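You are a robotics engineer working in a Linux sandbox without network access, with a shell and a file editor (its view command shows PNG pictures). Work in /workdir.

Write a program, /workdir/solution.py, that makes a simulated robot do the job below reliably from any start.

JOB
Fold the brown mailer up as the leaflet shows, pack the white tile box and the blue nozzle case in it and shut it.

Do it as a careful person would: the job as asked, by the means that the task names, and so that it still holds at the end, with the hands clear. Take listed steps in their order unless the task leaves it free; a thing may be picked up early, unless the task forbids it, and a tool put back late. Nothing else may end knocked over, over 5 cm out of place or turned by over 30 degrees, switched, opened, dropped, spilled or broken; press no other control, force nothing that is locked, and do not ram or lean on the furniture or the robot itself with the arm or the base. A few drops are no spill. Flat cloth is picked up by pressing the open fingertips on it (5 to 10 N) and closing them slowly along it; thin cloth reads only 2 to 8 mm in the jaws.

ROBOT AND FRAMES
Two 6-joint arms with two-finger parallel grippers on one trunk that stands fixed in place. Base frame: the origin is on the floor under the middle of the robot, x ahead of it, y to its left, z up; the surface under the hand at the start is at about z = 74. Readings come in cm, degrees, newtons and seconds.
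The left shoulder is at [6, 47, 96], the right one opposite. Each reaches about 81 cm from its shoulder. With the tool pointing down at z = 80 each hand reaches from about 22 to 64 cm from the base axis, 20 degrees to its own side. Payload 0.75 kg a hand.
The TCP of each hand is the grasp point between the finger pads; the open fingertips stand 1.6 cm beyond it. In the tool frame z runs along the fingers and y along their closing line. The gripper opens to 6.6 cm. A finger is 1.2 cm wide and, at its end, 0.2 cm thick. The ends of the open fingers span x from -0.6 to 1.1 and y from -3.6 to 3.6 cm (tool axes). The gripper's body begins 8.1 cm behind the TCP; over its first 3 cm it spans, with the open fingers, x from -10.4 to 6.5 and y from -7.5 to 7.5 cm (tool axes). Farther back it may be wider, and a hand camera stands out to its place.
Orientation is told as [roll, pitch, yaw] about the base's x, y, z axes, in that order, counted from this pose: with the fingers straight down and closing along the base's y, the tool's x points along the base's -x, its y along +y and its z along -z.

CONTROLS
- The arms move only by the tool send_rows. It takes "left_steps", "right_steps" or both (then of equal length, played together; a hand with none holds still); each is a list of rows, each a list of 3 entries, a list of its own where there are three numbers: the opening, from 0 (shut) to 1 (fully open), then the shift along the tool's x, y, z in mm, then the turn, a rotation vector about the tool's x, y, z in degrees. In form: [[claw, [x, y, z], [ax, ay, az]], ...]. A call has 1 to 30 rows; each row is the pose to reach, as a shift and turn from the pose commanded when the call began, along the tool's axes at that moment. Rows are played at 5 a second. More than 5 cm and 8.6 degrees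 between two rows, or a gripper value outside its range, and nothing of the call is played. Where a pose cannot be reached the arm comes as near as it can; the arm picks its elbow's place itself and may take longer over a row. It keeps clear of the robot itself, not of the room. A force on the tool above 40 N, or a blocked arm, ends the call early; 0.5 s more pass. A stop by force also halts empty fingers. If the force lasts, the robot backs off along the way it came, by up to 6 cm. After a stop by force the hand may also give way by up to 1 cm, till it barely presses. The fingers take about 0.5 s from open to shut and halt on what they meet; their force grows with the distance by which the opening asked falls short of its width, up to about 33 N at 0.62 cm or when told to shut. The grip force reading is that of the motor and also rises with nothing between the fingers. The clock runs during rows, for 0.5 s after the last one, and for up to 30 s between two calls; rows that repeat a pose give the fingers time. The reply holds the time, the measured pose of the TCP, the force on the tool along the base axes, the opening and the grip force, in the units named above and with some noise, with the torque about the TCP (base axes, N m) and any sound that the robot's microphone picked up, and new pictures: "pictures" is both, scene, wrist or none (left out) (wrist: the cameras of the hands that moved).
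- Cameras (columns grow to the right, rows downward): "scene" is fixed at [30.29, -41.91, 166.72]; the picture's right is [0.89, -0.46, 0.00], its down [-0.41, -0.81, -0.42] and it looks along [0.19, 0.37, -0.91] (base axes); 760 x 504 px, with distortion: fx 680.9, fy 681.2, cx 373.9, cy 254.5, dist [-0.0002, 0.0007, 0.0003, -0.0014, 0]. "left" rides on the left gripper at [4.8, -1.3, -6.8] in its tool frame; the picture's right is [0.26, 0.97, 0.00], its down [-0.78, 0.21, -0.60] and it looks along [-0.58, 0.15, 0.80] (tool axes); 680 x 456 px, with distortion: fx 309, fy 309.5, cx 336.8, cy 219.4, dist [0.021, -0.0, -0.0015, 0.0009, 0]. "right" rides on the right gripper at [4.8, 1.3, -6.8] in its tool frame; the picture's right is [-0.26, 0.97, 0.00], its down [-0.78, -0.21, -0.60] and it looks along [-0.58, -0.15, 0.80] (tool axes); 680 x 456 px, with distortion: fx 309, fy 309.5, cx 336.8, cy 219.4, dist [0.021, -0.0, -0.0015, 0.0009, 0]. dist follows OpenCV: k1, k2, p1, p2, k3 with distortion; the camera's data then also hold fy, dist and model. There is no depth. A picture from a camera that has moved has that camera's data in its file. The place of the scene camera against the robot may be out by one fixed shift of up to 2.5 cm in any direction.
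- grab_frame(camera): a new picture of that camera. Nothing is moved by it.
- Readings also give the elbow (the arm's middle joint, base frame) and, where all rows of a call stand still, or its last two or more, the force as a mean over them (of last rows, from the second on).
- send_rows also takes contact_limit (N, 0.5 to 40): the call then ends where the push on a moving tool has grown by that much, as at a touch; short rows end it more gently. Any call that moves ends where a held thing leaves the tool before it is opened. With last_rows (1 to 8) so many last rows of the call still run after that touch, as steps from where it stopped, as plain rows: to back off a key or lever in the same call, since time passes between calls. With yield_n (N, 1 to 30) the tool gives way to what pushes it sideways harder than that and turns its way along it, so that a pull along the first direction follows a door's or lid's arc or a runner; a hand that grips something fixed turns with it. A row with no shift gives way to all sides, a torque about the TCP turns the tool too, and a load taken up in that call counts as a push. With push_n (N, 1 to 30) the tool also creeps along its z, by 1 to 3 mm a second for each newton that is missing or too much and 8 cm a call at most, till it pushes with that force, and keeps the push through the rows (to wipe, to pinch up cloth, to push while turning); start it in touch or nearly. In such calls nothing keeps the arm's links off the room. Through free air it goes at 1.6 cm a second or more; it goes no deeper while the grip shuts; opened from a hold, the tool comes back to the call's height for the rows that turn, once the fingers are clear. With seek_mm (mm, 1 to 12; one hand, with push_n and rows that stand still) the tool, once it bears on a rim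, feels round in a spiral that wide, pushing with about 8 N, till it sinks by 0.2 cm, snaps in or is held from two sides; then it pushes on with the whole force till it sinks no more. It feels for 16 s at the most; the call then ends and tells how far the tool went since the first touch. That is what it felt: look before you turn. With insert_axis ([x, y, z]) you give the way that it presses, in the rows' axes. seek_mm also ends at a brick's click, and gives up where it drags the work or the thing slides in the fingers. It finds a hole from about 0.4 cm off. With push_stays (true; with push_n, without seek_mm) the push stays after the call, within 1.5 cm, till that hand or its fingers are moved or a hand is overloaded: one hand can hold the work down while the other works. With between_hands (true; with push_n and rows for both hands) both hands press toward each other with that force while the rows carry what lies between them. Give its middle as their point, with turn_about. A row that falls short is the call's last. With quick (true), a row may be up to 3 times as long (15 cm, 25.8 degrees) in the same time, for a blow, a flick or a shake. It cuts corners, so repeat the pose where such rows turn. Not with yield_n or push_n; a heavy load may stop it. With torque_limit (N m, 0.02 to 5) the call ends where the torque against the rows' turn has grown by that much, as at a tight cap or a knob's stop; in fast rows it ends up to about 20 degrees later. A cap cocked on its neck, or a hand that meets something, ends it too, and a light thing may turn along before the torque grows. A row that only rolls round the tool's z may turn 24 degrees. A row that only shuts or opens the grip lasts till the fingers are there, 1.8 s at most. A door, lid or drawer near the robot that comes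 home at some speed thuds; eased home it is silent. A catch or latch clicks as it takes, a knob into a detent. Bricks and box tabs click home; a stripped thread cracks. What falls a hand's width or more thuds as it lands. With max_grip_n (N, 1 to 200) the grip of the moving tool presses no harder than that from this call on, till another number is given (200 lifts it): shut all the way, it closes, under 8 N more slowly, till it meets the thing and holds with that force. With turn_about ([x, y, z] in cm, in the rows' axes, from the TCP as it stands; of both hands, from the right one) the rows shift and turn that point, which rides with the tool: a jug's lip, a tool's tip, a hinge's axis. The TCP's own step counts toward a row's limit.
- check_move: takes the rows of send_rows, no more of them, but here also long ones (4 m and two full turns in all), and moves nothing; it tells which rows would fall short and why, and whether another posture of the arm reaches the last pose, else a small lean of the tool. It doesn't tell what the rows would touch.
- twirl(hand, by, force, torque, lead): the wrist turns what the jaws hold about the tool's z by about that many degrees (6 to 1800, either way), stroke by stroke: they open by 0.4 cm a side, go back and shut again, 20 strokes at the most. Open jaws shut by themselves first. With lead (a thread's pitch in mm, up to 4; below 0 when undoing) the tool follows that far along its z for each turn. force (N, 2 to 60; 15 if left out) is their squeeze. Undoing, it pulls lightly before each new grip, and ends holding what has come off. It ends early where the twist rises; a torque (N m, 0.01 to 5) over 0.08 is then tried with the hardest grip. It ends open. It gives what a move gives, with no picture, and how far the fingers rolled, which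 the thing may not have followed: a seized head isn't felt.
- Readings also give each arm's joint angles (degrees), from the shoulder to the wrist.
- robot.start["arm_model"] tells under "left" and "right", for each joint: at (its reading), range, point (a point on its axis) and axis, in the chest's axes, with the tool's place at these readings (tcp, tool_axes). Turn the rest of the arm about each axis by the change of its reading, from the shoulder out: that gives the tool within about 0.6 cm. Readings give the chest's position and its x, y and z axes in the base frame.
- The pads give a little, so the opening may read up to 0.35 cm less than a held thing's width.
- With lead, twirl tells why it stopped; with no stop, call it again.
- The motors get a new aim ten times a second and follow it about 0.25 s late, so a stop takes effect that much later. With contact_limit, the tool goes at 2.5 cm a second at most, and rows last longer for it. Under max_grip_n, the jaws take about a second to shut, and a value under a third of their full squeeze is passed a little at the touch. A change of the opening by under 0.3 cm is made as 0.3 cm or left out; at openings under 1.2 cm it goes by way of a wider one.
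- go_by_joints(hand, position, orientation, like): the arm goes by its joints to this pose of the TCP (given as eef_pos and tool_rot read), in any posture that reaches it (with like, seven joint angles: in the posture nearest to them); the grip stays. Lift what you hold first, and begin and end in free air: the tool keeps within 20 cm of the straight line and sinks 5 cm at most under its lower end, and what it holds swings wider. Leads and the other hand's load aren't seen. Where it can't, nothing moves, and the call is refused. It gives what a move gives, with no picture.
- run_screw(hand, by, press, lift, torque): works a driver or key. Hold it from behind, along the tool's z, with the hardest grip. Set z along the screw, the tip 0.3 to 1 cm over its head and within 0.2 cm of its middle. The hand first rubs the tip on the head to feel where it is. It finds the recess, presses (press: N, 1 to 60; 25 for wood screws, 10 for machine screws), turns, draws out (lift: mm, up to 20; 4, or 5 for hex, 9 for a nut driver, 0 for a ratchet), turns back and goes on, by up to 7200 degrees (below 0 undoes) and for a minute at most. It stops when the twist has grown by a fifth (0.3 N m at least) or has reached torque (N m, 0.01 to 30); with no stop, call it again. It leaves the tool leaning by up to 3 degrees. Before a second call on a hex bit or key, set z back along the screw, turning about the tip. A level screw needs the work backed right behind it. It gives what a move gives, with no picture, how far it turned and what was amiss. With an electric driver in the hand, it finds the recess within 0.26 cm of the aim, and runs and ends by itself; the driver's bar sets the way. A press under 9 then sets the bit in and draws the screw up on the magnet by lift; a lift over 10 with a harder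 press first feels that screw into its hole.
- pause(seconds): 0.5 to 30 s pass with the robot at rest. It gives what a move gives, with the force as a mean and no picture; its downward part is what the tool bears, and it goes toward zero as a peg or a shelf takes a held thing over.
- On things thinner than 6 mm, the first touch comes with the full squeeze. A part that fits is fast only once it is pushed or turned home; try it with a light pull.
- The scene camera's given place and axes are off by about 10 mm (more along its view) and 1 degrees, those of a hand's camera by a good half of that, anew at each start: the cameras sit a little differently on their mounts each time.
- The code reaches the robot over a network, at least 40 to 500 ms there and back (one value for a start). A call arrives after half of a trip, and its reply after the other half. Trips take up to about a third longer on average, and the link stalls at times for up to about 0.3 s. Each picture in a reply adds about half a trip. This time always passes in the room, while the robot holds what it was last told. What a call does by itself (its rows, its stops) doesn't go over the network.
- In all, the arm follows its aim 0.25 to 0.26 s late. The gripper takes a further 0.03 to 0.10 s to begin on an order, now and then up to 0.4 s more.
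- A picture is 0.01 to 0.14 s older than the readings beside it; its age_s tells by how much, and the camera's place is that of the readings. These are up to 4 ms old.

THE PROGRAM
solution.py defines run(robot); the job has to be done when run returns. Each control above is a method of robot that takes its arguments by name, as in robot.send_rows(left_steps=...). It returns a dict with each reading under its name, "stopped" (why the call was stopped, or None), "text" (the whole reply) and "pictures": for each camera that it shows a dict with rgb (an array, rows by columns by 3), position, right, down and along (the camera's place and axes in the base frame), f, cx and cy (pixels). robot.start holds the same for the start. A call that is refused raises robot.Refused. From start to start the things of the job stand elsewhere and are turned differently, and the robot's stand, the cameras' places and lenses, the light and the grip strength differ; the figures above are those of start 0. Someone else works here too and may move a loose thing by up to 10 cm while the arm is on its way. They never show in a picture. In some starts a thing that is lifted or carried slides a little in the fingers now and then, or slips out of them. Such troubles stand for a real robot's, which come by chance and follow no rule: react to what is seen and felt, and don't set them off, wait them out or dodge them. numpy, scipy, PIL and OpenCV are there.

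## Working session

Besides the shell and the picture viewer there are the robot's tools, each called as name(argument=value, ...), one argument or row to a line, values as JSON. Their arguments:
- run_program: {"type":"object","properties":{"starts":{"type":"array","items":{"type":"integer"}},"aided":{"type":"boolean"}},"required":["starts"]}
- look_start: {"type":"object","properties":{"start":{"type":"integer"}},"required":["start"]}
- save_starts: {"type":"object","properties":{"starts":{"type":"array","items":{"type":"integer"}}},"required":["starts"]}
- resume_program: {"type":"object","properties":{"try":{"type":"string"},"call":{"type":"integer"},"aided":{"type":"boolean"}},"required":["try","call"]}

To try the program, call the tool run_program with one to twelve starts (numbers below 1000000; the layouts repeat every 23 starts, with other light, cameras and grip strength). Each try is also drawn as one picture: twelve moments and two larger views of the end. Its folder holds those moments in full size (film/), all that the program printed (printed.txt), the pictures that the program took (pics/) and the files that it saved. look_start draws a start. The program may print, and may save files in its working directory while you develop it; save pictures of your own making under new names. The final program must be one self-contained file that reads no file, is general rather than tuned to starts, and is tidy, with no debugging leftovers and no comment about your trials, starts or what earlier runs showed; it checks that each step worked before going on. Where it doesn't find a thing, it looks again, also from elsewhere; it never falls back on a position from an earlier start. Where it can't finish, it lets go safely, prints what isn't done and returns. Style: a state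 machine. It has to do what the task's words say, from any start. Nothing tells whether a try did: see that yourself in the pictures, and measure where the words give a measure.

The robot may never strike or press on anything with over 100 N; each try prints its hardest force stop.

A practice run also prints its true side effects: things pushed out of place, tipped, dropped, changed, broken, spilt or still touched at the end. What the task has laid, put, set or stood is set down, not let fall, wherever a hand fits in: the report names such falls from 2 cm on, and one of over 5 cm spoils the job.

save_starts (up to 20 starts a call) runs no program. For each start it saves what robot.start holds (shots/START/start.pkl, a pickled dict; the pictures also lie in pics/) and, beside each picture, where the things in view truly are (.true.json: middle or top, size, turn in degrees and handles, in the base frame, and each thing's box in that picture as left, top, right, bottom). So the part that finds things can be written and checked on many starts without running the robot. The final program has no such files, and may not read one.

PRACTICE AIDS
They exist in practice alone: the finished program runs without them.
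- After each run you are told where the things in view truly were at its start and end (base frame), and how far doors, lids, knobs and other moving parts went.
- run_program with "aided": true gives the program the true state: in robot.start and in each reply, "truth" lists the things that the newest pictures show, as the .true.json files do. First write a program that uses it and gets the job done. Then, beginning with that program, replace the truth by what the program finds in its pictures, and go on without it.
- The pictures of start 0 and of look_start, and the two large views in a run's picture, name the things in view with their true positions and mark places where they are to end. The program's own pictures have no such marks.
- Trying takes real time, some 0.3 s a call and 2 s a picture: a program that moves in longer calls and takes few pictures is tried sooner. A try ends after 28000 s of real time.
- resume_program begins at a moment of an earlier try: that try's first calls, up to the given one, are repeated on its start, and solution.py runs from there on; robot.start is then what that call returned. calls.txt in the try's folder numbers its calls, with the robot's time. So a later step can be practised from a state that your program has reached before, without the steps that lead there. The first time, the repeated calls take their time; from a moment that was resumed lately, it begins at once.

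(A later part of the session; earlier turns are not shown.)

run_program(
  starts=[0,1,2,7,8,9,10,15,14,20,13,21],
  aided=true,
)

```text
start 0: the program ran to its end; ended at 589 s after 330 calls; force stops 0; side effects: none; picture: runs/057_start0/film.png
truly, at the start (base frame, cm): brown mailer middle [39.3, -17.6, 74.1], turned -97.0 degrees; white tile box middle [43.8, 12.0, 74.8], turned -64.0 degrees; brown mailer inside top [39.7, -17.6, 74.3], turned -97.0 degrees; blue nozzle case middle [60.2, -37.0, 74.9], turned -65.0 degrees; brown mailer right inner wall middle [37.2, -35.6, 74.1], turned to -0.0 degrees (shut 90.0, open 0.0); brown mailer right wall top middle [37.6, -32.3, 74.1], turned to -0.0 degrees (shut 90.0, open 0.0); brown mailer right outer wall middle [38.0, -28.9, 74.1], turned to -0.0 degrees (shut 90.0, open 0.0); brown mailer right front ear middle [30.6, -26.7, 74.1], turned to -0.0 degrees (shut 90.0, open 0.0); brown mailer right back ear middle [45.6, -28.4, 74.1], turned to 0.0 degrees (shut 90.0, open 0.0); brown mailer right lid wing middle [53.3, -28.7, 74.1], turned to 0.0 degrees (shut 90.0, open 0.0); brown mailer left front ear middle [32.9, -6.8, 74.1], turned to -0.0 degrees (shut 90.0, open 0.0); brown mailer front wall middle [31.6, -16.7, 74.1], turned to 0.0 degrees (shut 90.0, open 0.0); brown mailer back wall middle [46.9, -18.5, 74.1], turned to -0.0 degrees (shut 90.0, open 0.0); brown mailer left inner wall middle [41.3, 0.4, 74.1], turned to -0.0 degrees (shut 90.0, open 0.0); brown mailer left wall top middle [40.9, -2.9, 74.1], turned to -0.0 degrees (shut 90.0, open 0.0); brown mailer left outer wall middle [40.5, -6.3, 74.1], turned to -0.0 degrees (shut 90.0, open 0.0)
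truly, at the end (base frame, cm): brown mailer middle [37.9, 0.9, 74.2], turned -93.0 degrees; white tile box middle [52.2, 32.0, 74.8], turned -26.0 degrees; brown mailer inside top [38.3, 0.9, 74.3], turned -93.0 degrees; blue nozzle case middle [60.2, -37.0, 74.9], turned -65.0 degrees; brown mailer right inner wall middle [37.0, -17.2, 74.2], turned to 0.1 degrees (shut 90.0, open 0.0); brown mailer left inner wall middle [38.8, 18.9, 74.2], turned to -0.0 degrees (shut 90.0, open 0.0); brown mailer left front ear middle [32.6, 11.2, 76.8], turned to 0.0 degrees (shut 90.0, open 0.0); brown mailer left wall top middle [38.6, 15.7, 74.2], turned to 0.0 degrees (shut 90.0, open 0.0); brown mailer right wall top middle [37.2, -13.9, 74.2], turned to 0.8 degrees (shut 90.0, open 0.0); brown mailer right front ear middle [33.6, -6.8, 77.6], turned to 92.1 degrees (shut 90.0, open 0.0); brown mailer left outer wall middle [38.4, 12.3, 74.2], turned to 0.0 degrees (shut 90.0, open 0.0); brown mailer right lid wing middle [47.6, -9.0, 82.1], turned to 1.2 degrees (shut 90.0, open 0.0); brown mailer left lid wing middle [48.2, 9.7, 82.6], turned to 17.1 degrees (shut 90.0, open 0.0); brown mailer right outer wall middle [37.3, -10.5, 74.2], turned to -0.0 degrees (shut 90.0, open 0.0); brown mailer right back ear middle [43.6, -9.2, 76.7], turned to -24.2 degrees (shut 90.0, open 0.0); brown mailer left back ear middle [44.5, 10.4, 76.7], turned to -22.9 degrees (shut 90.0, open 0.0)
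truly, parts that move: brown mailer right inner wall turns from 90 (shut) to 0 (open) degrees: -0 at the start, -0 to 0.2 on the way, 0.1 at the end; brown mailer right wall top turns from 90 (shut) to 0 (open) degrees: -0 at the start, -0 to 3.1 on the way, 0.8 at the end; brown mailer right outer wall turns from 90 (shut) to 0 (open) degrees: -0 at the start, -0.1 to 3.4 on the way, -0 at the end; brown mailer right front ear turns from 90 (shut) to 0 (open) degrees: -0 at the start, -0 to 172 on the way, 92.1 at the end; brown mailer right back ear turns from 90 (shut) to 0 (open) degrees: 0 at the start, -50.3 to 1.4 on the way, -24.2 at the end; brown mailer right lid wing turns from 90 (shut) to 0 (open) degrees: 0 at the start, 0 to 1.3 on the way, 1.2 at the end; brown mailer left front ear turns from 90 (shut) to 0 (open) degrees: -0 at the start, -0 to -0 on the way, 0 at the end; brown mailer front wall turns from 90 (shut) to 0 (open) degrees: 0 at the start, 0 to 132.7 on the way, 68 at the end

start 1: the program crashed; ended at 527 s after 332 calls; force stops 1, the hardest at 40 N; side effects: lab mailer front is still touched; lab mailer left inner is still touched; picture: runs/057_start1/film.png
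truly, at the start (base frame, cm): brown mailer middle [26.6, -0.1, 74.1], turned -106.0 degrees; white tile box middle [27.5, 28.8, 74.8], turned -115.0 degrees; brown mailer inside top [27.0, -0.2, 74.3], turned -106.0 degrees; blue nozzle case middle [49.0, -28.3, 74.9], turned -108.0 degrees; brown mailer left wall top middle [30.8, 14.1, 74.1], turned to -0.0 degrees (shut 90.0, open 0.0); brown mailer left inner wall middle [31.7, 17.3, 74.1], turned to -0.0 degrees (shut 90.0, open 0.0); brown mailer left outer wall middle [29.8, 10.9, 74.1], turned to -0.0 degrees (shut 90.0, open 0.0); brown mailer left back ear middle [36.7, 7.4, 74.1], turned to 0.0 degrees (shut 90.0, open 0.0); brown mailer left front ear middle [22.2, 11.7, 74.1], turned to -0.0 degrees (shut 90.0, open 0.0); brown mailer left lid wing middle [43.9, 4.7, 74.1], turned to 0.0 degrees (shut 90.0, open 0.0); brown mailer back wall middle [34.0, -2.2, 74.1], turned to -0.0 degrees (shut 90.0, open 0.0); brown mailer front wall middle [19.3, 2.1, 74.1], turned to 0.0 degrees (shut 90.0, open 0.0); brown mailer right back ear middle [31.0, -11.8, 74.1], turned to 0.0 degrees (shut 90.0, open 0.0); brown mailer right lid wing middle [38.5, -13.4, 74.1], turned to 0.0 degrees (shut 90.0, open 0.0); brown mailer right outer wall middle [23.4, -11.0, 74.1], turned to -0.0 degrees (shut 90.0, open 0.0); brown mailer right wall top middle [22.5, -14.2, 74.1], turned to -0.0 degrees (shut 90.0, open 0.0)
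truly, at the end (base frame, cm): brown mailer middle [34.9, -0.7, 74.1], turned -92.0 degrees; white tile box middle [29.7, 44.0, 74.8], turned -26.0 degrees; brown mailer inside top [35.3, -0.7, 74.3], turned -92.0 degrees; blue nozzle case middle [50.8, -34.0, 74.9], turned -155.0 degrees; brown mailer left inner wall middle [35.4, 17.0, 76.8], turned to 5.7 degrees (shut 90.0, open 0.0); brown mailer right front ear middle [31.8, -8.5, 77.2], turned to 91.2 degrees (shut 90.0, open 0.0); brown mailer left wall top middle [35.3, 14.0, 75.5], turned to 6.5 degrees (shut 90.0, open 0.0); brown mailer front wall middle [30.0, -0.5, 77.2], turned to 86.3 degrees (shut 90.0, open 0.0); brown mailer left outer wall middle [35.2, 10.7, 74.8], turned to 11.5 degrees (shut 90.0, open 0.0); brown mailer right outer wall middle [34.5, -12.1, 74.2], turned to 0.8 degrees (shut 90.0, open 0.0); brown mailer right back ear middle [39.2, -10.1, 77.4], turned to 50.9 degrees (shut 90.0, open 0.0); brown mailer right wall top middle [34.4, -15.4, 74.2], turned to 0.7 degrees (shut 90.0, open 0.0); brown mailer left back ear middle [39.6, 8.0, 77.6], turned to 64.3 degrees (shut 90.0, open 0.0); brown mailer back wall middle [41.0, -0.9, 76.8], turned to 61.1 degrees (shut 90.0, open 0.0); brown mailer left front ear middle [32.3, 7.4, 77.2], turned to 89.9 degrees (shut 90.0, open 0.0); brown mailer right inner wall middle [34.3, -18.7, 74.4], turned to 0.8 degrees (shut 90.0, open 0.0)
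truly, parts that move: brown mailer left wall top turns from 90 (shut) to 0 (open) degrees: -0 at the start, -0.1 to 6.5 on the way, 6.5 at the end; brown mailer left inner wall turns from 90 (shut) to 0 (open) degrees: -0 at the start, -0 to 5.7 on the way, 5.7 at the end; brown mailer left outer wall turns from 90 (shut) to 0 (open) degrees: -0 at the start, -0 to 11.5 on the way, 11.5 at the end; brown mailer left back ear turns from 90 (shut) to 0 (open) degrees: 0 at the start, -28.3 to 128.8 on the way, 64.3 at the end; brown mailer left front ear turns from 90 (shut) to 0 (open) degrees: -0 at the start, -0.7 to 172 on the way, 89.9 at the end; brown mailer left lid wing turns from 90 (shut) to 0 (open) degrees: 0 at the start, -9.2 to 37.9 on the way, 19.1 at the end; brown mailer back wall turns from 90 (shut) to 0 (open) degrees: -0 at the start, -0.3 to 147.4 on the way, 61.1 at the end; brown mailer front wall turns from 90 (shut) to 0 (open) degrees: 0 at the start, 0 to 130.2 on the way, 86.3 at the end
Traceback (most recent call last):
  File "solution.py", line 3, in run
    def run(robot): lab_run(robot)
                    ~~~~~~~^^^^^^^
  File "/workdir/dev/lab.py", line 121, in lab_run
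    g.run()
    ~~~~~^^
  File "/workdir/src/f_job.py", line 77, in run
    self.state = steps[self.state]() or order[order.index(self.state) + 1]
                 ~~~~~~~~~~~~~~~~~^^
  File "/workdir/dev/lab.py", line 103, in g
    try: return f()
                ~^^
  File "/workdir/src/f_job.py", line 60, in <lambda>
    State.LEFT_SIDE: lambda: self.fold_side("left"),
                             ~~~~~~~~~~~~~~^^^^^^^^
  File "/workdir/src/f_job.py", line 445, in fold_side
    self.roll_side(hand, outer, top, inner)
    ~~~~~~~~~~~~~~^^^^^^^^^^^^^^^^^^^^^^^^^
  File "/workdir/src/f_job.py", line 474, in roll_side
    for stage in stages[outer >= 15:]:
                 ~~~~~~^^^^^^^^^^^^^^
TypeError: slice indices must be integers or None or have an __index__ method

start 2: the program ran to its end; ended at 768 s after 428 calls; force stops 0; side effects: none; picture: runs/057_start2/film.png
truly, at the start (base frame, cm): brown mailer middle [35.6, -19.1, 74.1], turned -79.0 degrees; white tile box middle [44.7, 13.2, 74.8], turned -81.0 degrees; brown mailer inside top [36.0, -19.0, 74.3], turned -79.0 degrees; blue nozzle case middle [57.6, -42.1, 74.9], turned -77.0 degrees; brown mailer right inner wall middle [39.2, -36.8, 74.1], turned to -0.0 degrees (shut 90.0, open 0.0); brown mailer right wall top middle [38.6, -33.6, 74.1], turned to -0.0 degrees (shut 90.0, open 0.0); brown mailer right outer wall middle [37.9, -30.3, 74.1], turned to -0.0 degrees (shut 90.0, open 0.0); brown mailer left inner wall middle [32.1, -1.4, 74.1], turned to -0.0 degrees (shut 90.0, open 0.0); brown mailer left wall top middle [32.7, -4.6, 74.1], turned to -0.0 degrees (shut 90.0, open 0.0); brown mailer left outer wall middle [33.4, -7.9, 74.1], turned to -0.0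 degrees (shut 90.0, open 0.0); brown mailer left front ear middle [26.3, -10.8, 74.1], turned to -0.0 degrees (shut 90.0, open 0.0); brown mailer right back ear middle [45.0, -27.4, 74.1], turned to 0.0 degrees (shut 90.0, open 0.0); brown mailer right front ear middle [30.2, -30.4, 74.1], turned to -0.0 degrees (shut 90.0, open 0.0); brown mailer left back ear middle [41.1, -7.8, 74.1], turned to 0.0 degrees (shut 90.0, open 0.0); brown mailer right lid wing middle [52.4, -25.3, 74.1], turned to 0.0 degrees (shut 90.0, open 0.0); brown mailer front wall middle [28.1, -20.6, 74.1], turned to 0.0 degrees (shut 90.0, open 0.0)
truly, at the end (base frame, cm): brown mailer middle [35.0, -0.6, 74.2], turned -89.0 degrees; white tile box middle [51.1, 31.7, 74.8], turned -25.0 degrees; brown mailer inside top [35.4, -0.5, 74.3], turned -89.0 degrees; blue nozzle case middle [57.6, -42.1, 74.9], turned -77.0 degrees; brown mailer right inner wall middle [35.3, -18.6, 74.2], turned to 0.2 degrees (shut 90.0, open 0.0); brown mailer left inner wall middle [34.6, 17.5, 74.2], turned to -0.0 degrees (shut 90.0, open 0.0); brown mailer right wall top middle [35.2, -15.3, 74.2], turned to 0.7 degrees (shut 90.0, open 0.0); brown mailer right front ear middle [31.2, -8.5, 77.6], turned to 92.6 degrees (shut 90.0, open 0.0); brown mailer left wall top middle [34.7, 14.2, 74.2], turned to 0.0 degrees (shut 90.0, open 0.0); brown mailer right lid wing middle [45.4, -9.8, 82.0], turned to -0.9 degrees (shut 90.0, open 0.0); brown mailer right outer wall middle [35.2, -12.0, 74.2], turned to -0.0 degrees (shut 90.0, open 0.0); brown mailer left lid wing middle [44.8, 8.9, 82.6], turned to 16.8 degrees (shut 90.0, open 0.0); brown mailer left front ear middle [30.9, 7.3, 77.6], turned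 to 91.1 degrees (shut 90.0, open 0.0); brown mailer right back ear middle [38.7, -9.2, 77.4], turned to 69.6 degrees (shut 90.0, open 0.0); brown mailer left outer wall middle [34.8, 10.8, 74.2], turned to 0.0 degrees (shut 90.0, open 0.0); brown mailer left back ear middle [41.0, 9.4, 76.7], turned to -24.5 degrees (shut 90.0, open 0.0)
truly, parts that move: brown mailer right inner wall turns from 90 (shut) to 0 (open) degrees: -0 at the start, -0 to 0.3 on the way, 0.2 at the end; brown mailer right wall top turns from 90 (shut) to 0 (open) degrees: -0 at the start, -0 to 3.9 on the way, 0.7 at the end; brown mailer right outer wall turns from 90 (shut) to 0 (open) degrees: -0 at the start, -0 to 3.4 on the way, -0 at the end; brown mailer left inner wall turns from 90 (shut) to 0 (open) degrees: -0 at the start, -0 to -0 on the way, -0 at the end; brown mailer left wall top turns from 90 (shut) to 0 (open) degrees: -0 at the start, -0 to 0.1 on the way, 0 at the end; brown mailer left outer wall turns from 90 (shut) to 0 (open) degrees: -0 at the start, -0 to 0.6 on the way, 0 at the end; brown mailer left front ear turns from 90 (shut) to 0 (open) degrees: -0 at the start, -0 to 172 on the way, 91.1 at the end; brown mailer right back ear turns from 90 (shut) to 0 (open) degrees: 0 at the start, -49.8 to 137.6 on the way, 69.6 at the end

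start 7: the program crashed; ended at 450 s after 284 calls; force stops 0; side effects: lab mailer front is still touched; lab mailer left inner is still touched; picture: runs/057_start7/film.png
truly, at the start (base frame, cm): brown mailer middle [28.7, -6.9, 74.1], turned -96.0 degrees; white tile box middle [40.7, 14.3, 74.8], turned -46.0 degrees; brown mailer inside top [29.1, -7.0, 74.3], turned -96.0 degrees; blue nozzle case middle [46.4, -35.4, 74.9], turned -84.0 degrees; brown mailer right lid wing middle [42.8, -17.9, 74.1], turned to 0.0 degrees (shut 90.0, open 0.0); brown mailer right back ear middle [35.1, -17.7, 74.1], turned to 0.0 degrees (shut 90.0, open 0.0); brown mailer left outer wall middle [30.0, 4.4, 74.1], turned to -0.0 degrees (shut 90.0, open 0.0); brown mailer left front ear middle [22.3, 3.9, 74.1], turned to -0.0 degrees (shut 90.0, open 0.0); brown mailer left wall top middle [30.3, 7.8, 74.1], turned to -0.0 degrees (shut 90.0, open 0.0); brown mailer right inner wall middle [26.7, -24.9, 74.1], turned to -0.0 degrees (shut 90.0, open 0.0); brown mailer right wall top middle [27.1, -21.6, 74.1], turned to -0.0 degrees (shut 90.0, open 0.0); brown mailer left back ear middle [37.3, 2.2, 74.1], turned to 0.0 degrees (shut 90.0, open 0.0); brown mailer left inner wall middle [30.7, 11.1, 74.1], turned to -0.0 degrees (shut 90.0, open 0.0); brown mailer right outer wall middle [27.4, -18.2, 74.1], turned to -0.0 degrees (shut 90.0, open 0.0); brown mailer front wall middle [21.1, -6.1, 74.1], turned to 0.0 degrees (shut 90.0, open 0.0); brown mailer lid middle [43.9, -8.6, 74.1], turned to -0.0 degrees (shut 90.0, open 0.0)
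truly, at the end (base frame, cm): brown mailer middle [36.1, 0.2, 74.1], turned -89.0 degrees; white tile box middle [51.7, 34.3, 74.8], turned -25.0 degrees; brown mailer inside top [36.5, 0.2, 74.3], turned -89.0 degrees; blue nozzle case middle [51.4, -35.8, 74.9], turned -154.0 degrees; brown mailer left inner wall middle [35.9, 17.9, 76.6], turned to 6.0 degrees (shut 90.0, open 0.0); brown mailer right front ear middle [33.4, -7.8, 77.1], turned to 91.8 degrees (shut 90.0, open 0.0); brown mailer front wall middle [31.3, 0.1, 77.2], turned to 87.3 degrees (shut 90.0, open 0.0); brown mailer left wall top middle [35.9, 14.8, 75.3], turned to 6.6 degrees (shut 90.0, open 0.0); brown mailer right outer wall middle [36.2, -11.2, 74.2], turned to 0.7 degrees (shut 90.0, open 0.0); brown mailer left outer wall middle [36.0, 11.5, 74.7], turned to 10.2 degrees (shut 90.0, open 0.0); brown mailer right back ear middle [40.7, -8.6, 77.6], turned to 65.2 degrees (shut 90.0, open 0.0); brown mailer right wall top middle [36.3, -14.6, 74.2], turned to 0.9 degrees (shut 90.0, open 0.0); brown mailer back wall middle [42.3, 0.2, 76.8], turned to 60.0 degrees (shut 90.0, open 0.0); brown mailer left back ear middle [40.5, 9.1, 77.6], turned to 63.9 degrees (shut 90.0, open 0.0); brown mailer left front ear middle [33.2, 8.1, 77.1], turned to 90.3 degrees (shut 90.0, open 0.0); brown mailer right inner wall middle [36.3, -17.9, 74.3], turned to 0.4 degrees (shut 90.0, open 0.0)
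truly, parts that move: brown mailer right lid wing turns from 90 (shut) to 0 (open) degrees: 0 at the start, 0 to 1.3 on the way, 1.2 at the end; brown mailer right back ear turns from 90 (shut) to 0 (open) degrees: 0 at the start, -49.4 to 130.5 on the way, 65.2 at the end; brown mailer left outer wall turns from 90 (shut) to 0 (open) degrees: -0 at the start, -0 to 10.2 on the way, 10.2 at the end; brown mailer left front ear turns from 90 (shut) to 0 (open) degrees: -0 at the start, -0 to 172 on the way, 90.3 at the end; brown mailer left wall top turns from 90 (shut) to 0 (open) degrees: -0 at the start, -0 to 6.6 on the way, 6.6 at the end; brown mailer right inner wall turns from 90 (shut) to 0 (open) degrees: -0 at the start, -0 to 0.4 on the way, 0.4 at the end; brown mailer right wall top turns from 90 (shut) to 0 (open) degrees: -0 at the start, -0 to 3.1 on the way, 0.9 at the end; brown mailer left back ear turns from 90 (shut) to 0 (open) degrees: 0 at the start, -42.1 to 127.5 on the way, 63.9 at the end
Traceback (most recent call last):
  File "solution.py", line 3, in run
    def run(robot): lab_run(robot)
                    ~~~~~~~^^^^^^^
  File "/workdir/dev/lab.py", line 121, in lab_run
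    g.run()
    ~~~~~^^
  File "/workdir/src/f_job.py", line 77, in run
    self.state = steps[self.state]() or order[order.index(self.state) + 1]
                 ~~~~~~~~~~~~~~~~~^^
  File "/workdir/dev/lab.py", line 103, in g
    try: return f()
                ~^^
  File "/workdir/src/f_job.py", line 60, in <lambda>
    State.LEFT_SIDE: lambda: self.fold_side("left"),
                             ~~~~~~~~~~~~~~^^^^^^^^
  File "/workdir/src/f_job.py", line 445, in fold_side
    self.roll_side(hand, outer, top, inner)
    ~~~~~~~~~~~~~~^^^^^^^^^^^^^^^^^^^^^^^^^
  File "/workdir/src/f_job.py", line 474, in roll_side
    for stage in stages[outer >= 15:]:
                 ~~~~~~^^^^^^^^^^^^^^
TypeError: slice indices must be integers or None or have an __index__ method

start 8: the program crashed; ended at 313 s after 206 calls; force stops 0; side effects: lab mailer front is still touched; lab mailer left inner is still touched; picture: runs/057_start8/film.png
truly, at the start (base frame, cm): brown mailer middle [28.1, -3.3, 74.1], turned -73.0 degrees; white tile box middle [47.5, 22.8, 74.8], turned -72.0 degrees; brown mailer inside top [28.5, -3.2, 74.3], turned -73.0 degrees; blue nozzle case middle [39.6, -25.8, 74.9], turned -125.0 degrees; brown mailer right inner wall middle [33.3, -20.6, 74.1], turned to -0.0 degrees (shut 90.0, open 0.0); brown mailer right wall top middle [32.4, -17.5, 74.1], turned to -0.0 degrees (shut 90.0, open 0.0); brown mailer right outer wall middle [31.4, -14.3, 74.1], turned to -0.0 degrees (shut 90.0, open 0.0); brown mailer left back ear middle [32.4, 8.4, 74.1], turned to 0.0 degrees (shut 90.0, open 0.0); brown mailer right back ear middle [38.2, -10.7, 74.1], turned to 0.0 degrees (shut 90.0, open 0.0); brown mailer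 left lid wing middle [39.9, 10.1, 74.1], turned to 0.0 degrees (shut 90.0, open 0.0); brown mailer left wall top middle [23.8, 10.8, 74.1], turned to -0.0 degrees (shut 90.0, open 0.0); brown mailer left inner wall middle [22.8, 14.0, 74.1], turned to -0.0 degrees (shut 90.0, open 0.0); brown mailer left outer wall middle [24.8, 7.6, 74.1], turned to -0.0 degrees (shut 90.0, open 0.0); brown mailer right front ear middle [23.8, -15.1, 74.1], turned to -0.0 degrees (shut 90.0, open 0.0); brown mailer right lid wing middle [45.4, -7.9, 74.1], turned to 0.0 degrees (shut 90.0, open 0.0); brown mailer back wall middle [35.5, -1.1, 74.1], turned to -0.0 degrees (shut 90.0, open 0.0)
truly, at the end (base frame, cm): brown mailer middle [35.8, -1.3, 74.1], turned -90.0 degrees; white tile box middle [52.0, 34.0, 74.8], turned -25.0 degrees; brown mailer inside top [36.2, -1.3, 74.3], turned -90.0 degrees; blue nozzle case middle [52.5, -33.8, 74.9], turned -155.0 degrees; brown mailer left inner wall middle [35.9, 16.4, 76.6], turned to 6.1 degrees (shut 90.0, open 0.0); brown mailer right front ear middle [33.0, -9.2, 77.1], turned to 91.0 degrees (shut 90.0, open 0.0); brown mailer front wall middle [31.0, -1.2, 77.2], turned to 87.6 degrees (shut 90.0, open 0.0); brown mailer left wall top middle [35.9, 13.4, 75.3], turned to 6.6 degrees (shut 90.0, open 0.0); brown mailer right outer wall middle [35.7, -12.7, 74.2], turned to 0.8 degrees (shut 90.0, open 0.0); brown mailer left outer wall middle [35.9, 10.1, 74.7], turned to 10.2 degrees (shut 90.0, open 0.0); brown mailer right back ear middle [40.1, -10.1, 77.6], turned to 67.3 degrees (shut 90.0, open 0.0); brown mailer right wall top middle [35.7, -16.1, 74.2], turned to 1.1 degrees (shut 90.0, open 0.0); brown mailer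 back wall middle [41.9, -1.3, 76.9], turned to 61.9 degrees (shut 90.0, open 0.0); brown mailer left back ear middle [40.4, 7.7, 77.5], turned to 59.6 degrees (shut 90.0, open 0.0); brown mailer left front ear middle [33.1, 6.7, 77.1], turned to 90.4 degrees (shut 90.0, open 0.0); brown mailer right inner wall middle [35.7, -19.4, 74.4], turned to 0.3 degrees (shut 90.0, open 0.0)
truly, parts that move: brown mailer right inner wall turns from 90 (shut) to 0 (open) degrees: -0 at the start, -0 to 0.3 on the way, 0.3 at the end; brown mailer right wall top turns from 90 (shut) to 0 (open) degrees: -0 at the start, -0 to 3.2 on the way, 1.1 at the end; brown mailer right outer wall turns from 90 (shut) to 0 (open) degrees: -0 at the start, -0 to 7.7 on the way, 0.8 at the end; brown mailer left back ear turns from 90 (shut) to 0 (open) degrees: 0 at the start, -37.7 to 120.1 on the way, 59.6 at the end; brown mailer right back ear turns from 90 (shut) to 0 (open) degrees: 0 at the start, -37.7 to 134.4 on the way, 67.3 at the end; brown mailer left lid wing turns from 90 (shut) to 0 (open) degrees: 0 at the start, 0 to 36.7 on the way, 16.9 at the end; brown mailer left wall top turns from 90 (shut) to 0 (open) degrees: -0 at the start, -0 to 6.6 on the way, 6.6 at the end; brown mailer left inner wall turns from 90 (shut) to 0 (open) degrees: -0 at the start, -0 to 6.1 on the way, 6.1 at the end
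Traceback (most recent call last):
  File "solution.py", line 3, in run
    def run(robot): lab_run(robot)
                    ~~~~~~~^^^^^^^
  File "/workdir/dev/lab.py", line 121, in lab_run
    g.run()
    ~~~~~^^
  File "/workdir/src/f_job.py", line 77, in run
    self.state = steps[self.state]() or order[order.index(self.state) + 1]
                 ~~~~~~~~~~~~~~~~~^^
  File "/workdir/dev/lab.py", line 103, in g
    try: return f()
                ~^^
  File "/workdir/src/f_job.py", line 60, in <lambda>
    State.LEFT_SIDE: lambda: self.fold_side("left"),
                             ~~~~~~~~~~~~~~^^^^^^^^
  File "/workdir/src/f_job.py", line 445, in fold_side
    self.roll_side(hand, outer, top, inner)
    ~~~~~~~~~~~~~~^^^^^^^^^^^^^^^^^^^^^^^^^
  File "/workdir/src/f_job.py", line 474, in roll_side
    for stage in stages[outer >= 15:]:
                 ~~~~~~^^^^^^^^^^^^^^
TypeError: slice indices must be integers or None or have an __index__ method

start 9: the program ran to its end; ended at 637 s after 329 calls; force stops 0; side effects: none; picture: runs/057_start9/film.png
truly, at the start (base frame, cm): brown mailer middle [41.0, -14.8, 74.1], turned -106.0 degrees; white tile box middle [44.5, 15.1, 74.8], turned -78.0 degrees; brown mailer inside top [41.4, -14.9, 74.3], turned -106.0 degrees; blue nozzle case middle [48.6, -41.2, 74.9], turned -119.0 degrees; brown mailer left front ear middle [36.5, -3.2, 74.1], turned to -0.0 degrees (shut 90.0, open 0.0); brown mailer left wall top middle [45.0, -0.6, 74.1], turned to -0.0 degrees (shut 90.0, open 0.0); brown mailer left inner wall middle [45.9, 2.6, 74.1], turned to -0.0 degrees (shut 90.0, open 0.0); brown mailer left outer wall middle [44.1, -3.8, 74.1], turned to -0.0 degrees (shut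 90.0, open 0.0); brown mailer right inner wall middle [36.2, -32.2, 74.1], turned to -0.0 degrees (shut 90.0, open 0.0); brown mailer right wall top middle [37.1, -29.1, 74.1], turned to -0.0 degrees (shut 90.0, open 0.0); brown mailer right back ear middle [45.6, -26.5, 74.1], turned to 0.0 degrees (shut 90.0, open 0.0); brown mailer right outer wall middle [38.0, -25.8, 74.1], turned to -0.0 degrees (shut 90.0, open 0.0); brown mailer front wall middle [33.7, -12.8, 74.1], turned to 0.0 degrees (shut 90.0, open 0.0); brown mailer right lid wing middle [53.1, -28.0, 74.1], turned to 0.0 degrees (shut 90.0, open 0.0); brown mailer left back ear middle [51.0, -7.2, 74.1], turned to 0.0 degrees (shut 90.0, open 0.0); brown mailer right front ear middle [31.1, -22.4, 74.1], turned to -0.0 degrees (shut 90.0, open 0.0)
truly, at the end (base frame, cm): brown mailer middle [38.1, 0.4, 74.2], turned -92.0 degrees; white tile box middle [53.0, 31.8, 74.8], turned -25.0 degrees; brown mailer inside top [38.5, 0.4, 74.3], turned -92.0 degrees; blue nozzle case middle [48.6, -41.2, 74.9], turned -119.0 degrees; brown mailer right inner wall middle [37.3, -17.6, 74.2], turned to 0.4 degrees (shut 90.0, open 0.0); brown mailer left inner wall middle [38.8, 18.5, 74.2], turned to -0.0 degrees (shut 90.0, open 0.0); brown mailer left front ear middle [32.8, 10.7, 76.8], turned to -0.0 degrees (shut 90.0, open 0.0); brown mailer left wall top middle [38.7, 15.2, 74.2], turned to 0.1 degrees (shut 90.0, open 0.0); brown mailer right wall top middle [37.4, -14.4, 74.2], turned to 0.8 degrees (shut 90.0, open 0.0); brown mailer right front ear middle [33.9, -7.3, 77.6], turned to 92.8 degrees (shut 90.0, open 0.0); brown mailer right lid wing middle [47.6, -9.4, 82.1], turned to 1.1 degrees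 (shut 90.0, open 0.0); brown mailer left outer wall middle [38.5, 11.8, 74.2], turned to -0.0 degrees (shut 90.0, open 0.0); brown mailer left lid wing middle [48.2, 9.3, 82.7], turned to 16.8 degrees (shut 90.0, open 0.0); brown mailer right outer wall middle [37.6, -11.0, 74.2], turned to 0.0 degrees (shut 90.0, open 0.0); brown mailer right back ear middle [43.8, -9.6, 76.8], turned to -25.5 degrees (shut 90.0, open 0.0); brown mailer left back ear middle [44.6, 10.0, 76.8], turned to -25.6 degrees (shut 90.0, open 0.0)
truly, parts that move: brown mailer left front ear turns from 90 (shut) to 0 (open) degrees: -0 at the start, -0 to -0 on the way, -0 at the end; brown mailer left wall top turns from 90 (shut) to 0 (open) degrees: -0 at the start, -0 to 0.1 on the way, 0.1 at the end; brown mailer left inner wall turns from 90 (shut) to 0 (open) degrees: -0 at the start, -0 to -0 on the way, -0 at the end; brown mailer left outer wall turns from 90 (shut) to 0 (open) degrees: -0 at the start, -0 to 0.4 on the way, -0 at the end; brown mailer right inner wall turns from 90 (shut) to 0 (open) degrees: -0 at the start, -0 to 0.5 on the way, 0.4 at the end; brown mailer right wall top turns from 90 (shut) to 0 (open) degrees: -0 at the start, -0 to 2.8 on the way, 0.8 at the end; brown mailer right back ear turns from 90 (shut) to 0 (open) degrees: 0 at the start, -53.4 to 1.4 on the way, -25.5 at the end; brown mailer right outer wall turns from 90 (shut) to 0 (open) degrees: -0 at the start, -0 to 3.3 on the way, 0 at the end

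start 10: the program crashed; ended at 386 s after 220 calls; force stops 0; side effects: lab mailer front is still touched; lab mailer left inner is still touched; picture: runs/057_start10/film.png
truly, at the start (base frame, cm): brown mailer middle [31.0, -5.9, 74.1], turned -107.0 degrees; white tile box middle [26.8, 22.7, 74.8], turned -43.0 degrees; brown mailer inside top [31.4, -6.0, 74.3], turned -107.0 degrees; blue nozzle case middle [32.5, -38.1, 74.9], turned -129.0 degrees; brown mailer left front ear middle [26.6, 5.8, 74.1], turned to -0.0 degrees (shut 90.0, open 0.0); brown mailer right lid wing middle [42.9, -19.2, 74.1], turned to 0.0 degrees (shut 90.0, open 0.0); brown mailer left outer wall middle [34.3, 5.0, 74.1], turned to -0.0 degrees (shut 90.0, open 0.0); brown mailer left wall top middle [35.2, 8.3, 74.1], turned to -0.0 degrees (shut 90.0, open 0.0); brown mailer front wall middle [23.7, -3.7, 74.1], turned to 0.0 degrees (shut 90.0, open 0.0); brown mailer left inner wall middle [36.2, 11.4, 74.1], turned to -0.0 degrees (shut 90.0, open 0.0); brown mailer right back ear middle [35.4, -17.6, 74.1], turned to 0.0 degrees (shut 90.0, open 0.0); brown mailer left back ear middle [41.1, 1.5, 74.1], turned to 0.0 degrees (shut 90.0, open 0.0); brown mailer right inner wall middle [25.9, -23.2, 74.1], turned to -0.0 degrees (shut 90.0, open 0.0); brown mailer back wall middle [38.4, -8.1, 74.1], turned to -0.0 degrees (shut 90.0, open 0.0); brown mailer right wall top middle [26.8, -20.1, 74.1], turned to -0.0 degrees (shut 90.0, open 0.0); brown mailer tuck flap middle [52.5, -12.3, 74.1], turned to -0.0 degrees (shut 90.0, open 0.0)
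truly, at the end (base frame, cm): brown mailer middle [35.0, -0.1, 74.2], turned -90.0 degrees; white tile box middle [30.3, 42.0, 74.8], turned -26.0 degrees; brown mailer inside top [35.4, -0.1, 74.3], turned -90.0 degrees; blue nozzle case middle [31.2, -43.9, 74.9], turned -155.0 degrees; brown mailer left inner wall middle [35.0, 17.6, 76.6], turned to 6.2 degrees (shut 90.0, open 0.0); brown mailer right front ear middle [32.2, -8.0, 77.2], turned to 92.6 degrees (shut 90.0, open 0.0); brown mailer front wall middle [30.1, -0.1, 77.2], turned to 86.8 degrees (shut 90.0, open 0.0); brown mailer left wall top middle [35.0, 14.6, 75.4], turned to 6.8 degrees (shut 90.0, open 0.0); brown mailer right outer wall middle [35.0, -11.5, 74.2], turned to 0.8 degrees (shut 90.0, open 0.0); brown mailer left outer wall middle [35.0, 11.3, 74.7], turned to 10.4 degrees (shut 90.0, open 0.0); brown mailer right back ear middle [39.3, -9.0, 77.5], turned to 63.0 degrees (shut 90.0, open 0.0); brown mailer right wall top middle [35.0, -14.9, 74.2], turned to 1.0 degrees (shut 90.0, open 0.0); brown mailer back wall middle [41.0, -0.1, 76.9], turned to 64.2 degrees (shut 90.0, open 0.0); brown mailer left back ear middle [39.3, 8.9, 77.5], turned to 60.3 degrees (shut 90.0, open 0.0); brown mailer left front ear middle [32.2, 7.9, 77.2], turned to 90.6 degrees (shut 90.0, open 0.0); brown mailer right inner wall middle [35.0, -18.1, 74.4], turned to 0.3 degrees (shut 90.0, open 0.0)
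truly, parts that move: brown mailer left front ear turns from 90 (shut) to 0 (open) degrees: -0 at the start, -0 to 172 on the way, 90.6 at the end; brown mailer right lid wing turns from 90 (shut) to 0 (open) degrees: 0 at the start, 0 to 1.3 on the way, 1.2 at the end; brown mailer left outer wall turns from 90 (shut) to 0 (open) degrees: -0 at the start, -0 to 10.4 on the way, 10.4 at the end; brown mailer left wall top turns from 90 (shut) to 0 (open) degrees: -0 at the start, -0 to 6.8 on the way, 6.8 at the end; brown mailer front wall turns from 90 (shut) to 0 (open) degrees: 0 at the start, 0 to 131.2 on the way, 86.8 at the end; brown mailer left inner wall turns from 90 (shut) to 0 (open) degrees: -0 at the start, -0 to 6.2 on the way, 6.2 at the end; brown mailer right back ear turns from 90 (shut) to 0 (open) degrees: 0 at the start, -30.8 to 124.6 on the way, 63 at the end; brown mailer left back ear turns from 90 (shut) to 0 (open) degrees: 0 at the start, -30.8 to 119.9 on the way, 60.3 at the end
Traceback (most recent call last):
  File "solution.py", line 3, in run
    def run(robot): lab_run(robot)
                    ~~~~~~~^^^^^^^
  File "/workdir/dev/lab.py", line 121, in lab_run
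    g.run()
    ~~~~~^^
  File "/workdir/src/f_job.py", line 77, in run
    self.state = steps[self.state]() or order[order.index(self.state) + 1]
                 ~~~~~~~~~~~~~~~~~^^
  File "/workdir/dev/lab.py", line 103, in g
    try: return f()
                ~^^
  File "/workdir/src/f_job.py", line 60, in <lambda>
    State.LEFT_SIDE: lambda: self.fold_side("left"),
                             ~~~~~~~~~~~~~~^^^^^^^^
  File "/workdir/src/f_job.py", line 445, in fold_side
    self.roll_side(hand, outer, top, inner)
    ~~~~~~~~~~~~~~^^^^^^^^^^^^^^^^^^^^^^^^^
  File "/workdir/src/f_job.py", line 474, in roll_side
    for stage in stages[outer >= 15:]:
                 ~~~~~~^^^^^^^^^^^^^^
TypeError: slice indices must be integers or None or have an __index__ method

start 15: the program ran to its end; ended at 645 s after 371 calls; force stops 0; side effects: none; picture: runs/057_start15/film.png
truly, at the start (base frame, cm): brown mailer middle [30.4, -5.7, 74.1], turned -150.0 degrees; white tile box middle [59.2, 9.2, 74.8], turned -109.0 degrees; brown mailer inside top [30.6, -6.0, 74.3], turned -150.0 degrees; blue nozzle case middle [31.2, -30.0, 74.9], turned -109.0 degrees; brown mailer right lid wing middle [29.8, -23.6, 74.1], turned to 0.0 degrees (shut 90.0, open 0.0); brown mailer tuck flap middle [41.6, -25.1, 74.1], turned to -0.0 degrees (shut 90.0, open 0.0); brown mailer lid middle [38.0, -18.9, 74.1], turned to -0.0 degrees (shut 90.0, open 0.0); brown mailer right back ear middle [25.5, -17.2, 74.1], turned to 0.0 degrees (shut 90.0, open 0.0); brown mailer back wall middle [34.3, -12.4, 74.1], turned to -0.0 degrees (shut 90.0, open 0.0); brown mailer left lid wing middle [46.1, -14.2, 74.1], turned to 0.0 degrees (shut 90.0, open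 0.0); brown mailer left back ear middle [42.8, -7.3, 74.1], turned to 0.0 degrees (shut 90.0, open 0.0); brown mailer right outer wall middle [20.5, -11.4, 74.1], turned to -0.0 degrees (shut 90.0, open 0.0); brown mailer right wall top middle [17.6, -13.1, 74.1], turned to -0.0 degrees (shut 90.0, open 0.0); brown mailer right inner wall middle [14.7, -14.7, 74.1], turned to -0.0 degrees (shut 90.0, open 0.0); leaflet middle [66.5, -33.0, 87.3], turned -129.0 degrees; brown mailer left outer wall middle [40.3, 0.0, 74.1], turned to -0.0 degrees (shut 90.0, open 0.0)
truly, at the end (base frame, cm): brown mailer middle [36.4, -2.4, 74.2], turned -91.0 degrees; white tile box middle [55.9, 27.7, 74.8], turned -25.0 degrees; brown mailer inside top [36.8, -2.5, 74.3], turned -91.0 degrees; blue nozzle case middle [31.0, -46.2, 74.9], turned -155.0 degrees; brown mailer right inner wall middle [36.2, -20.5, 74.2], turned to 0.2 degrees (shut 90.0, open 0.0); brown mailer right wall top middle [36.2, -17.2, 74.2], turned to 0.8 degrees (shut 90.0, open 0.0); brown mailer right front ear middle [32.5, -10.3, 77.6], turned to 91.5 degrees (shut 90.0, open 0.0); brown mailer left inner wall middle [36.7, 15.6, 74.2], turned to 0.1 degrees (shut 90.0, open 0.0); brown mailer right lid wing middle [46.7, -12.0, 81.9], turned to 1.2 degrees (shut 90.0, open 0.0); brown mailer right outer wall middle [36.3, -13.8, 74.2], turned to 0.0 degrees (shut 90.0, open 0.0); brown mailer left front ear middle [30.9, 7.7, 76.8], turned to 0.0 degrees (shut 90.0, open 0.0); brown mailer left wall top middle [36.7, 12.3, 74.2], turned to 0.1 degrees (shut 90.0, open 0.0); brown mailer right back ear middle [42.6, -12.4, 76.7], turned to -25.3 degrees (shut 90.0, open 0.0); brown mailer left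 outer wall middle [36.6, 9.0, 74.2], turned to 0.1 degrees (shut 90.0, open 0.0); brown mailer left lid wing middle [46.7, 6.7, 82.4], turned to 16.3 degrees (shut 90.0, open 0.0); brown mailer left back ear middle [42.8, 7.3, 76.7], turned to -23.0 degrees (shut 90.0, open 0.0)
truly, parts that move: brown mailer right lid wing turns from 90 (shut) to 0 (open) degrees: 0 at the start, 0 to 2.8 on the way, 1.2 at the end; brown mailer tuck flap turns from 90 (shut) to 0 (open) degrees: -0 at the start, -0 to 0.1 on the way, 0 at the end; brown mailer lid turns from 90 (shut) to 0 (open) degrees: -0 at the start, -100.5 to 2.5 on the way, -49 at the end; brown mailer right back ear turns from 90 (shut) to 0 (open) degrees: 0 at the start, -49.6 to 1.4 on the way, -25.3 at the end; brown mailer back wall turns from 90 (shut) to 0 (open) degrees: -0 at the start, -0.3 to 153.4 on the way, 73.6 at the end; brown mailer left lid wing turns from 90 (shut) to 0 (open) degrees: 0 at the start, -1.9 to 36 on the way, 16.3 at the end; brown mailer left back ear turns from 90 (shut) to 0 (open) degrees: 0 at the start, -50.2 to 0.4 on the way, -23 at the end; brown mailer right outer wall turns from 90 (shut) to 0 (open) degrees: -0 at the start, -0 to 3.4 on the way, 0 at the end

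start 14: the program crashed; ended at 450 s after 258 calls; force stops 0; side effects: lab mailer front is still touched; lab mailer left inner is still touched; picture: runs/057_start14/film.png
truly, at the start (base frame, cm): brown mailer middle [29.6, 4.8, 74.1], turned -65.0 degrees; white tile box middle [32.7, 32.1, 74.8], turned -81.0 degrees; brown mailer inside top [30.0, 5.0, 74.3], turned -65.0 degrees; blue nozzle case middle [43.1, -23.8, 74.9], turned -113.0 degrees; brown mailer right front ear middle [27.0, -7.5, 74.1], turned to -0.0 degrees (shut 90.0, open 0.0); brown mailer right outer wall middle [34.4, -5.5, 74.1], turned to -0.0 degrees (shut 90.0, open 0.0); brown mailer left back ear middle [32.2, 17.0, 74.1], turned to 0.0 degrees (shut 90.0, open 0.0); brown mailer right wall top middle [35.9, -8.6, 74.1], turned to -0.0 degrees (shut 90.0, open 0.0); brown mailer front wall middle [22.7, 1.5, 74.1], turned to 0.0 degrees (shut 90.0, open 0.0); brown mailer left outer wall middle [24.8, 15.1, 74.1], turned to -0.0 degrees (shut 90.0, open 0.0); brown mailer left wall top middle [23.4, 18.2, 74.1], turned to -0.0 degrees (shut 90.0, open 0.0); brown mailer left lid wing middle [39.4, 19.7, 74.1], turned to 0.0 degrees (shut 90.0, open 0.0); brown mailer right inner wall middle [37.3, -11.6, 74.1], turned to -0.0 degrees (shut 90.0, open 0.0); brown mailer left inner wall middle [22.0, 21.2, 74.1], turned to -0.0 degrees (shut 90.0, open 0.0); brown mailer back wall middle [36.6, 8.1, 74.1], turned to -0.0 degrees (shut 90.0, open 0.0); brown mailer right back ear middle [40.7, -1.1, 74.1], turned to 0.0 degrees (shut 90.0, open 0.0)
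truly, at the end (base frame, cm): brown mailer middle [35.7, -0.9, 74.1], turned -92.0 degrees; white tile box middle [32.9, 43.6, 74.8], turned -25.0 degrees; brown mailer inside top [36.1, -0.9, 74.3], turned -92.0 degrees; blue nozzle case middle [52.2, -34.4, 74.9], turned -154.0 degrees; brown mailer left inner wall middle [36.3, 16.9, 76.5], turned to 5.5 degrees (shut 90.0, open 0.0); brown mailer right front ear middle [32.6, -8.7, 77.1], turned to 92.1 degrees (shut 90.0, open 0.0); brown mailer front wall middle [30.9, -0.7, 77.2], turned to 87.2 degrees (shut 90.0, open 0.0); brown mailer left wall top middle [36.2, 13.8, 75.3], turned to 6.1 degrees (shut 90.0, open 0.0); brown mailer right outer wall middle [35.3, -12.2, 74.2], turned to 0.8 degrees (shut 90.0, open 0.0); brown mailer left outer wall middle [36.1, 10.5, 74.7], turned to 10.1 degrees (shut 90.0, open 0.0); brown mailer right back ear middle [39.8, -9.8, 77.6], turned to 66.2 degrees (shut 90.0, open 0.0); brown mailer right wall top middle [35.2, -15.6, 74.3], turned to 1.0 degrees (shut 90.0, open 0.0); brown mailer back wall middle [41.8, -1.1, 76.8], turned to 61.1 degrees (shut 90.0, open 0.0); brown mailer left back ear middle [40.5, 8.0, 77.5], turned to 60.9 degrees (shut 90.0, open 0.0); brown mailer left front ear middle [33.2, 7.2, 77.1], turned to 90.3 degrees (shut 90.0, open 0.0); brown mailer right inner wall middle [35.1, -18.9, 74.4], turned to 0.3 degrees (shut 90.0, open 0.0)
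truly, parts that move: brown mailer right front ear turns from 90 (shut) to 0 (open) degrees: -0 at the start, -0 to 172 on the way, 92.1 at the end; brown mailer right outer wall turns from 90 (shut) to 0 (open) degrees: -0 at the start, -0 to 8 on the way, 0.8 at the end; brown mailer left back ear turns from 90 (shut) to 0 (open) degrees: 0 at the start, -36.9 to 121.4 on the way, 60.9 at the end; brown mailer right wall top turns from 90 (shut) to 0 (open) degrees: -0 at the start, -0.1 to 3 on the way, 1 at the end; brown mailer front wall turns from 90 (shut) to 0 (open) degrees: 0 at the start, 0 to 132.4 on the way, 87.2 at the end; brown mailer left outer wall turns from 90 (shut) to 0 (open) degrees: -0 at the start, -0 to 10.2 on the way, 10.1 at the end; brown mailer left wall top turns from 90 (shut) to 0 (open) degrees: -0 at the start, -0 to 6.1 on the way, 6.1 at the end; brown mailer left lid wing turns from 90 (shut) to 0 (open) degrees: 0 at the start, -1.2 to 35.9 on the way, 16.2 at the end
Traceback (most recent call last):
  File "solution.py", line 3, in run
    def run(robot): lab_run(robot)
                    ~~~~~~~^^^^^^^
  File "/workdir/dev/lab.py", line 121, in lab_run
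    g.run()
    ~~~~~^^
  File "/workdir/src/f_job.py", line 77, in run
    self.state = steps[self.state]() or order[order.index(self.state) + 1]
                 ~~~~~~~~~~~~~~~~~^^
  File "/workdir/dev/lab.py", line 103, in g
    try: return f()
                ~^^
  File "/workdir/src/f_job.py", line 60, in <lambda>
    State.LEFT_SIDE: lambda: self.fold_side("left"),
                             ~~~~~~~~~~~~~~^^^^^^^^
  File "/workdir/src/f_job.py", line 445, in fold_side
    self.roll_side(hand, outer, top, inner)
    ~~~~~~~~~~~~~~^^^^^^^^^^^^^^^^^^^^^^^^^
  File "/workdir/src/f_job.py", line 474, in roll_side
    for stage in stages[outer >= 15:]:
                 ~~~~~~^^^^^^^^^^^^^^
TypeError: slice indices must be integers or None or have an __index__ method

start 20: the program ran to its end; ended at 722 s after 408 calls; force stops 0; side effects: none; picture: runs/057_start20/film.png
truly, at the start (base frame, cm): brown mailer middle [25.0, -0.1, 74.1], turned -59.0 degrees; white tile box middle [46.0, 22.1, 74.8], turned -73.0 degrees; brown mailer inside top [25.4, 0.1, 74.3], turned -59.0 degrees; blue nozzle case middle [36.6, -27.8, 74.9], turned -100.0 degrees; brown mailer right inner wall middle [34.4, -15.6, 74.1], turned to -0.0 degrees (shut 90.0, open 0.0); brown mailer right wall top middle [32.7, -12.8, 74.1], turned to -0.0 degrees (shut 90.0, open 0.0); brown mailer right outer wall middle [30.9, -9.9, 74.1], turned to -0.0 degrees (shut 90.0, open 0.0); brown mailer right back ear middle [36.7, -4.8, 74.1], turned to 0.0 degrees (shut 90.0, open 0.0); brown mailer right front ear middle [23.7, -12.6, 74.1], turned to -0.0 degrees (shut 90.0, open 0.0); brown mailer right lid wing middle [42.9, -0.3, 74.1], turned to 0.0 degrees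 (shut 90.0, open 0.0); brown mailer left back ear middle [26.3, 12.3, 74.1], turned to 0.0 degrees (shut 90.0, open 0.0); brown mailer back wall middle [31.6, 3.8, 74.1], turned to -0.0 degrees (shut 90.0, open 0.0); brown mailer left outer wall middle [19.1, 9.6, 74.1], turned to -0.0 degrees (shut 90.0, open 0.0); brown mailer left lid wing middle [33.1, 15.8, 74.1], turned to 0.0 degrees (shut 90.0, open 0.0); brown mailer left wall top middle [17.4, 12.5, 74.1], turned to -0.0 degrees (shut 90.0, open 0.0); brown mailer lid middle [38.1, 7.7, 74.1], turned to -0.0 degrees (shut 90.0, open 0.0)
truly, at the end (base frame, cm): brown mailer middle [37.1, -0.1, 74.2], turned -87.0 degrees; white tile box middle [52.0, 34.2, 74.8], turned -25.0 degrees; brown mailer inside top [37.5, -0.1, 74.3], turned -87.0 degrees; blue nozzle case middle [36.3, -43.6, 74.9], turned -155.0 degrees; brown mailer left inner wall middle [36.0, 17.9, 74.2], turned to -0.0 degrees (shut 90.0, open 0.0); brown mailer right inner wall middle [38.2, -18.2, 74.2], turned to 0.2 degrees (shut 90.0, open 0.0); brown mailer right wall top middle [38.0, -14.9, 74.2], turned to 0.7 degrees (shut 90.0, open 0.0); brown mailer left wall top middle [36.2, 14.7, 74.2], turned to 0.0 degrees (shut 90.0, open 0.0); brown mailer right front ear middle [33.8, -8.3, 77.6], turned to 90.8 degrees (shut 90.0, open 0.0); brown mailer left lid wing middle [46.4, 9.8, 82.6], turned to 16.8 degrees (shut 90.0, open 0.0); brown mailer left front ear middle [32.8, 7.6, 77.6], turned to 91.6 degrees (shut 90.0, open 0.0); brown mailer right outer wall middle [37.8, -11.5, 74.1], turned to 0.0 degrees (shut 90.0, open 0.0); brown mailer left outer wall middle [36.4, 11.3, 74.2], turned to -0.0 degrees (shut 90.0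, open 0.0); brown mailer right back ear middle [41.2, -8.7, 77.4], turned to 65.0 degrees (shut 90.0, open 0.0); brown mailer right lid wing middle [47.8, -8.9, 82.1], turned to 1.1 degrees (shut 90.0, open 0.0); brown mailer left back ear middle [42.7, 10.1, 76.7], turned to -25.3 degrees (shut 90.0, open 0.0)
truly, parts that move: brown mailer right inner wall turns from 90 (shut) to 0 (open) degrees: -0 at the start, -0 to 0.3 on the way, 0.2 at the end; brown mailer right wall top turns from 90 (shut) to 0 (open) degrees: -0 at the start, -0.1 to 3.4 on the way, 0.7 at the end; brown mailer right outer wall turns from 90 (shut) to 0 (open) degrees: -0 at the start, -0 to 3.4 on the way, 0 at the end; brown mailer right back ear turns from 90 (shut) to 0 (open) degrees: 0 at the start, -51.9 to 129.6 on the way, 65 at the end; brown mailer right front ear turns from 90 (shut) to 0 (open) degrees: -0 at the start, -0 to 172 on the way, 90.8 at the end; brown mailer right lid wing turns from 90 (shut) to 0 (open) degrees: 0 at the start, 0 to 2.9 on the way, 1.1 at the end; brown mailer left back ear turns from 90 (shut) to 0 (open) degrees: 0 at the start, -52.9 to 0.1 on the way, -25.3 at the end; brown mailer back wall turns from 90 (shut) to 0 (open) degrees: -0 at the start, -0.1 to 153.8 on the way, 76 at the end

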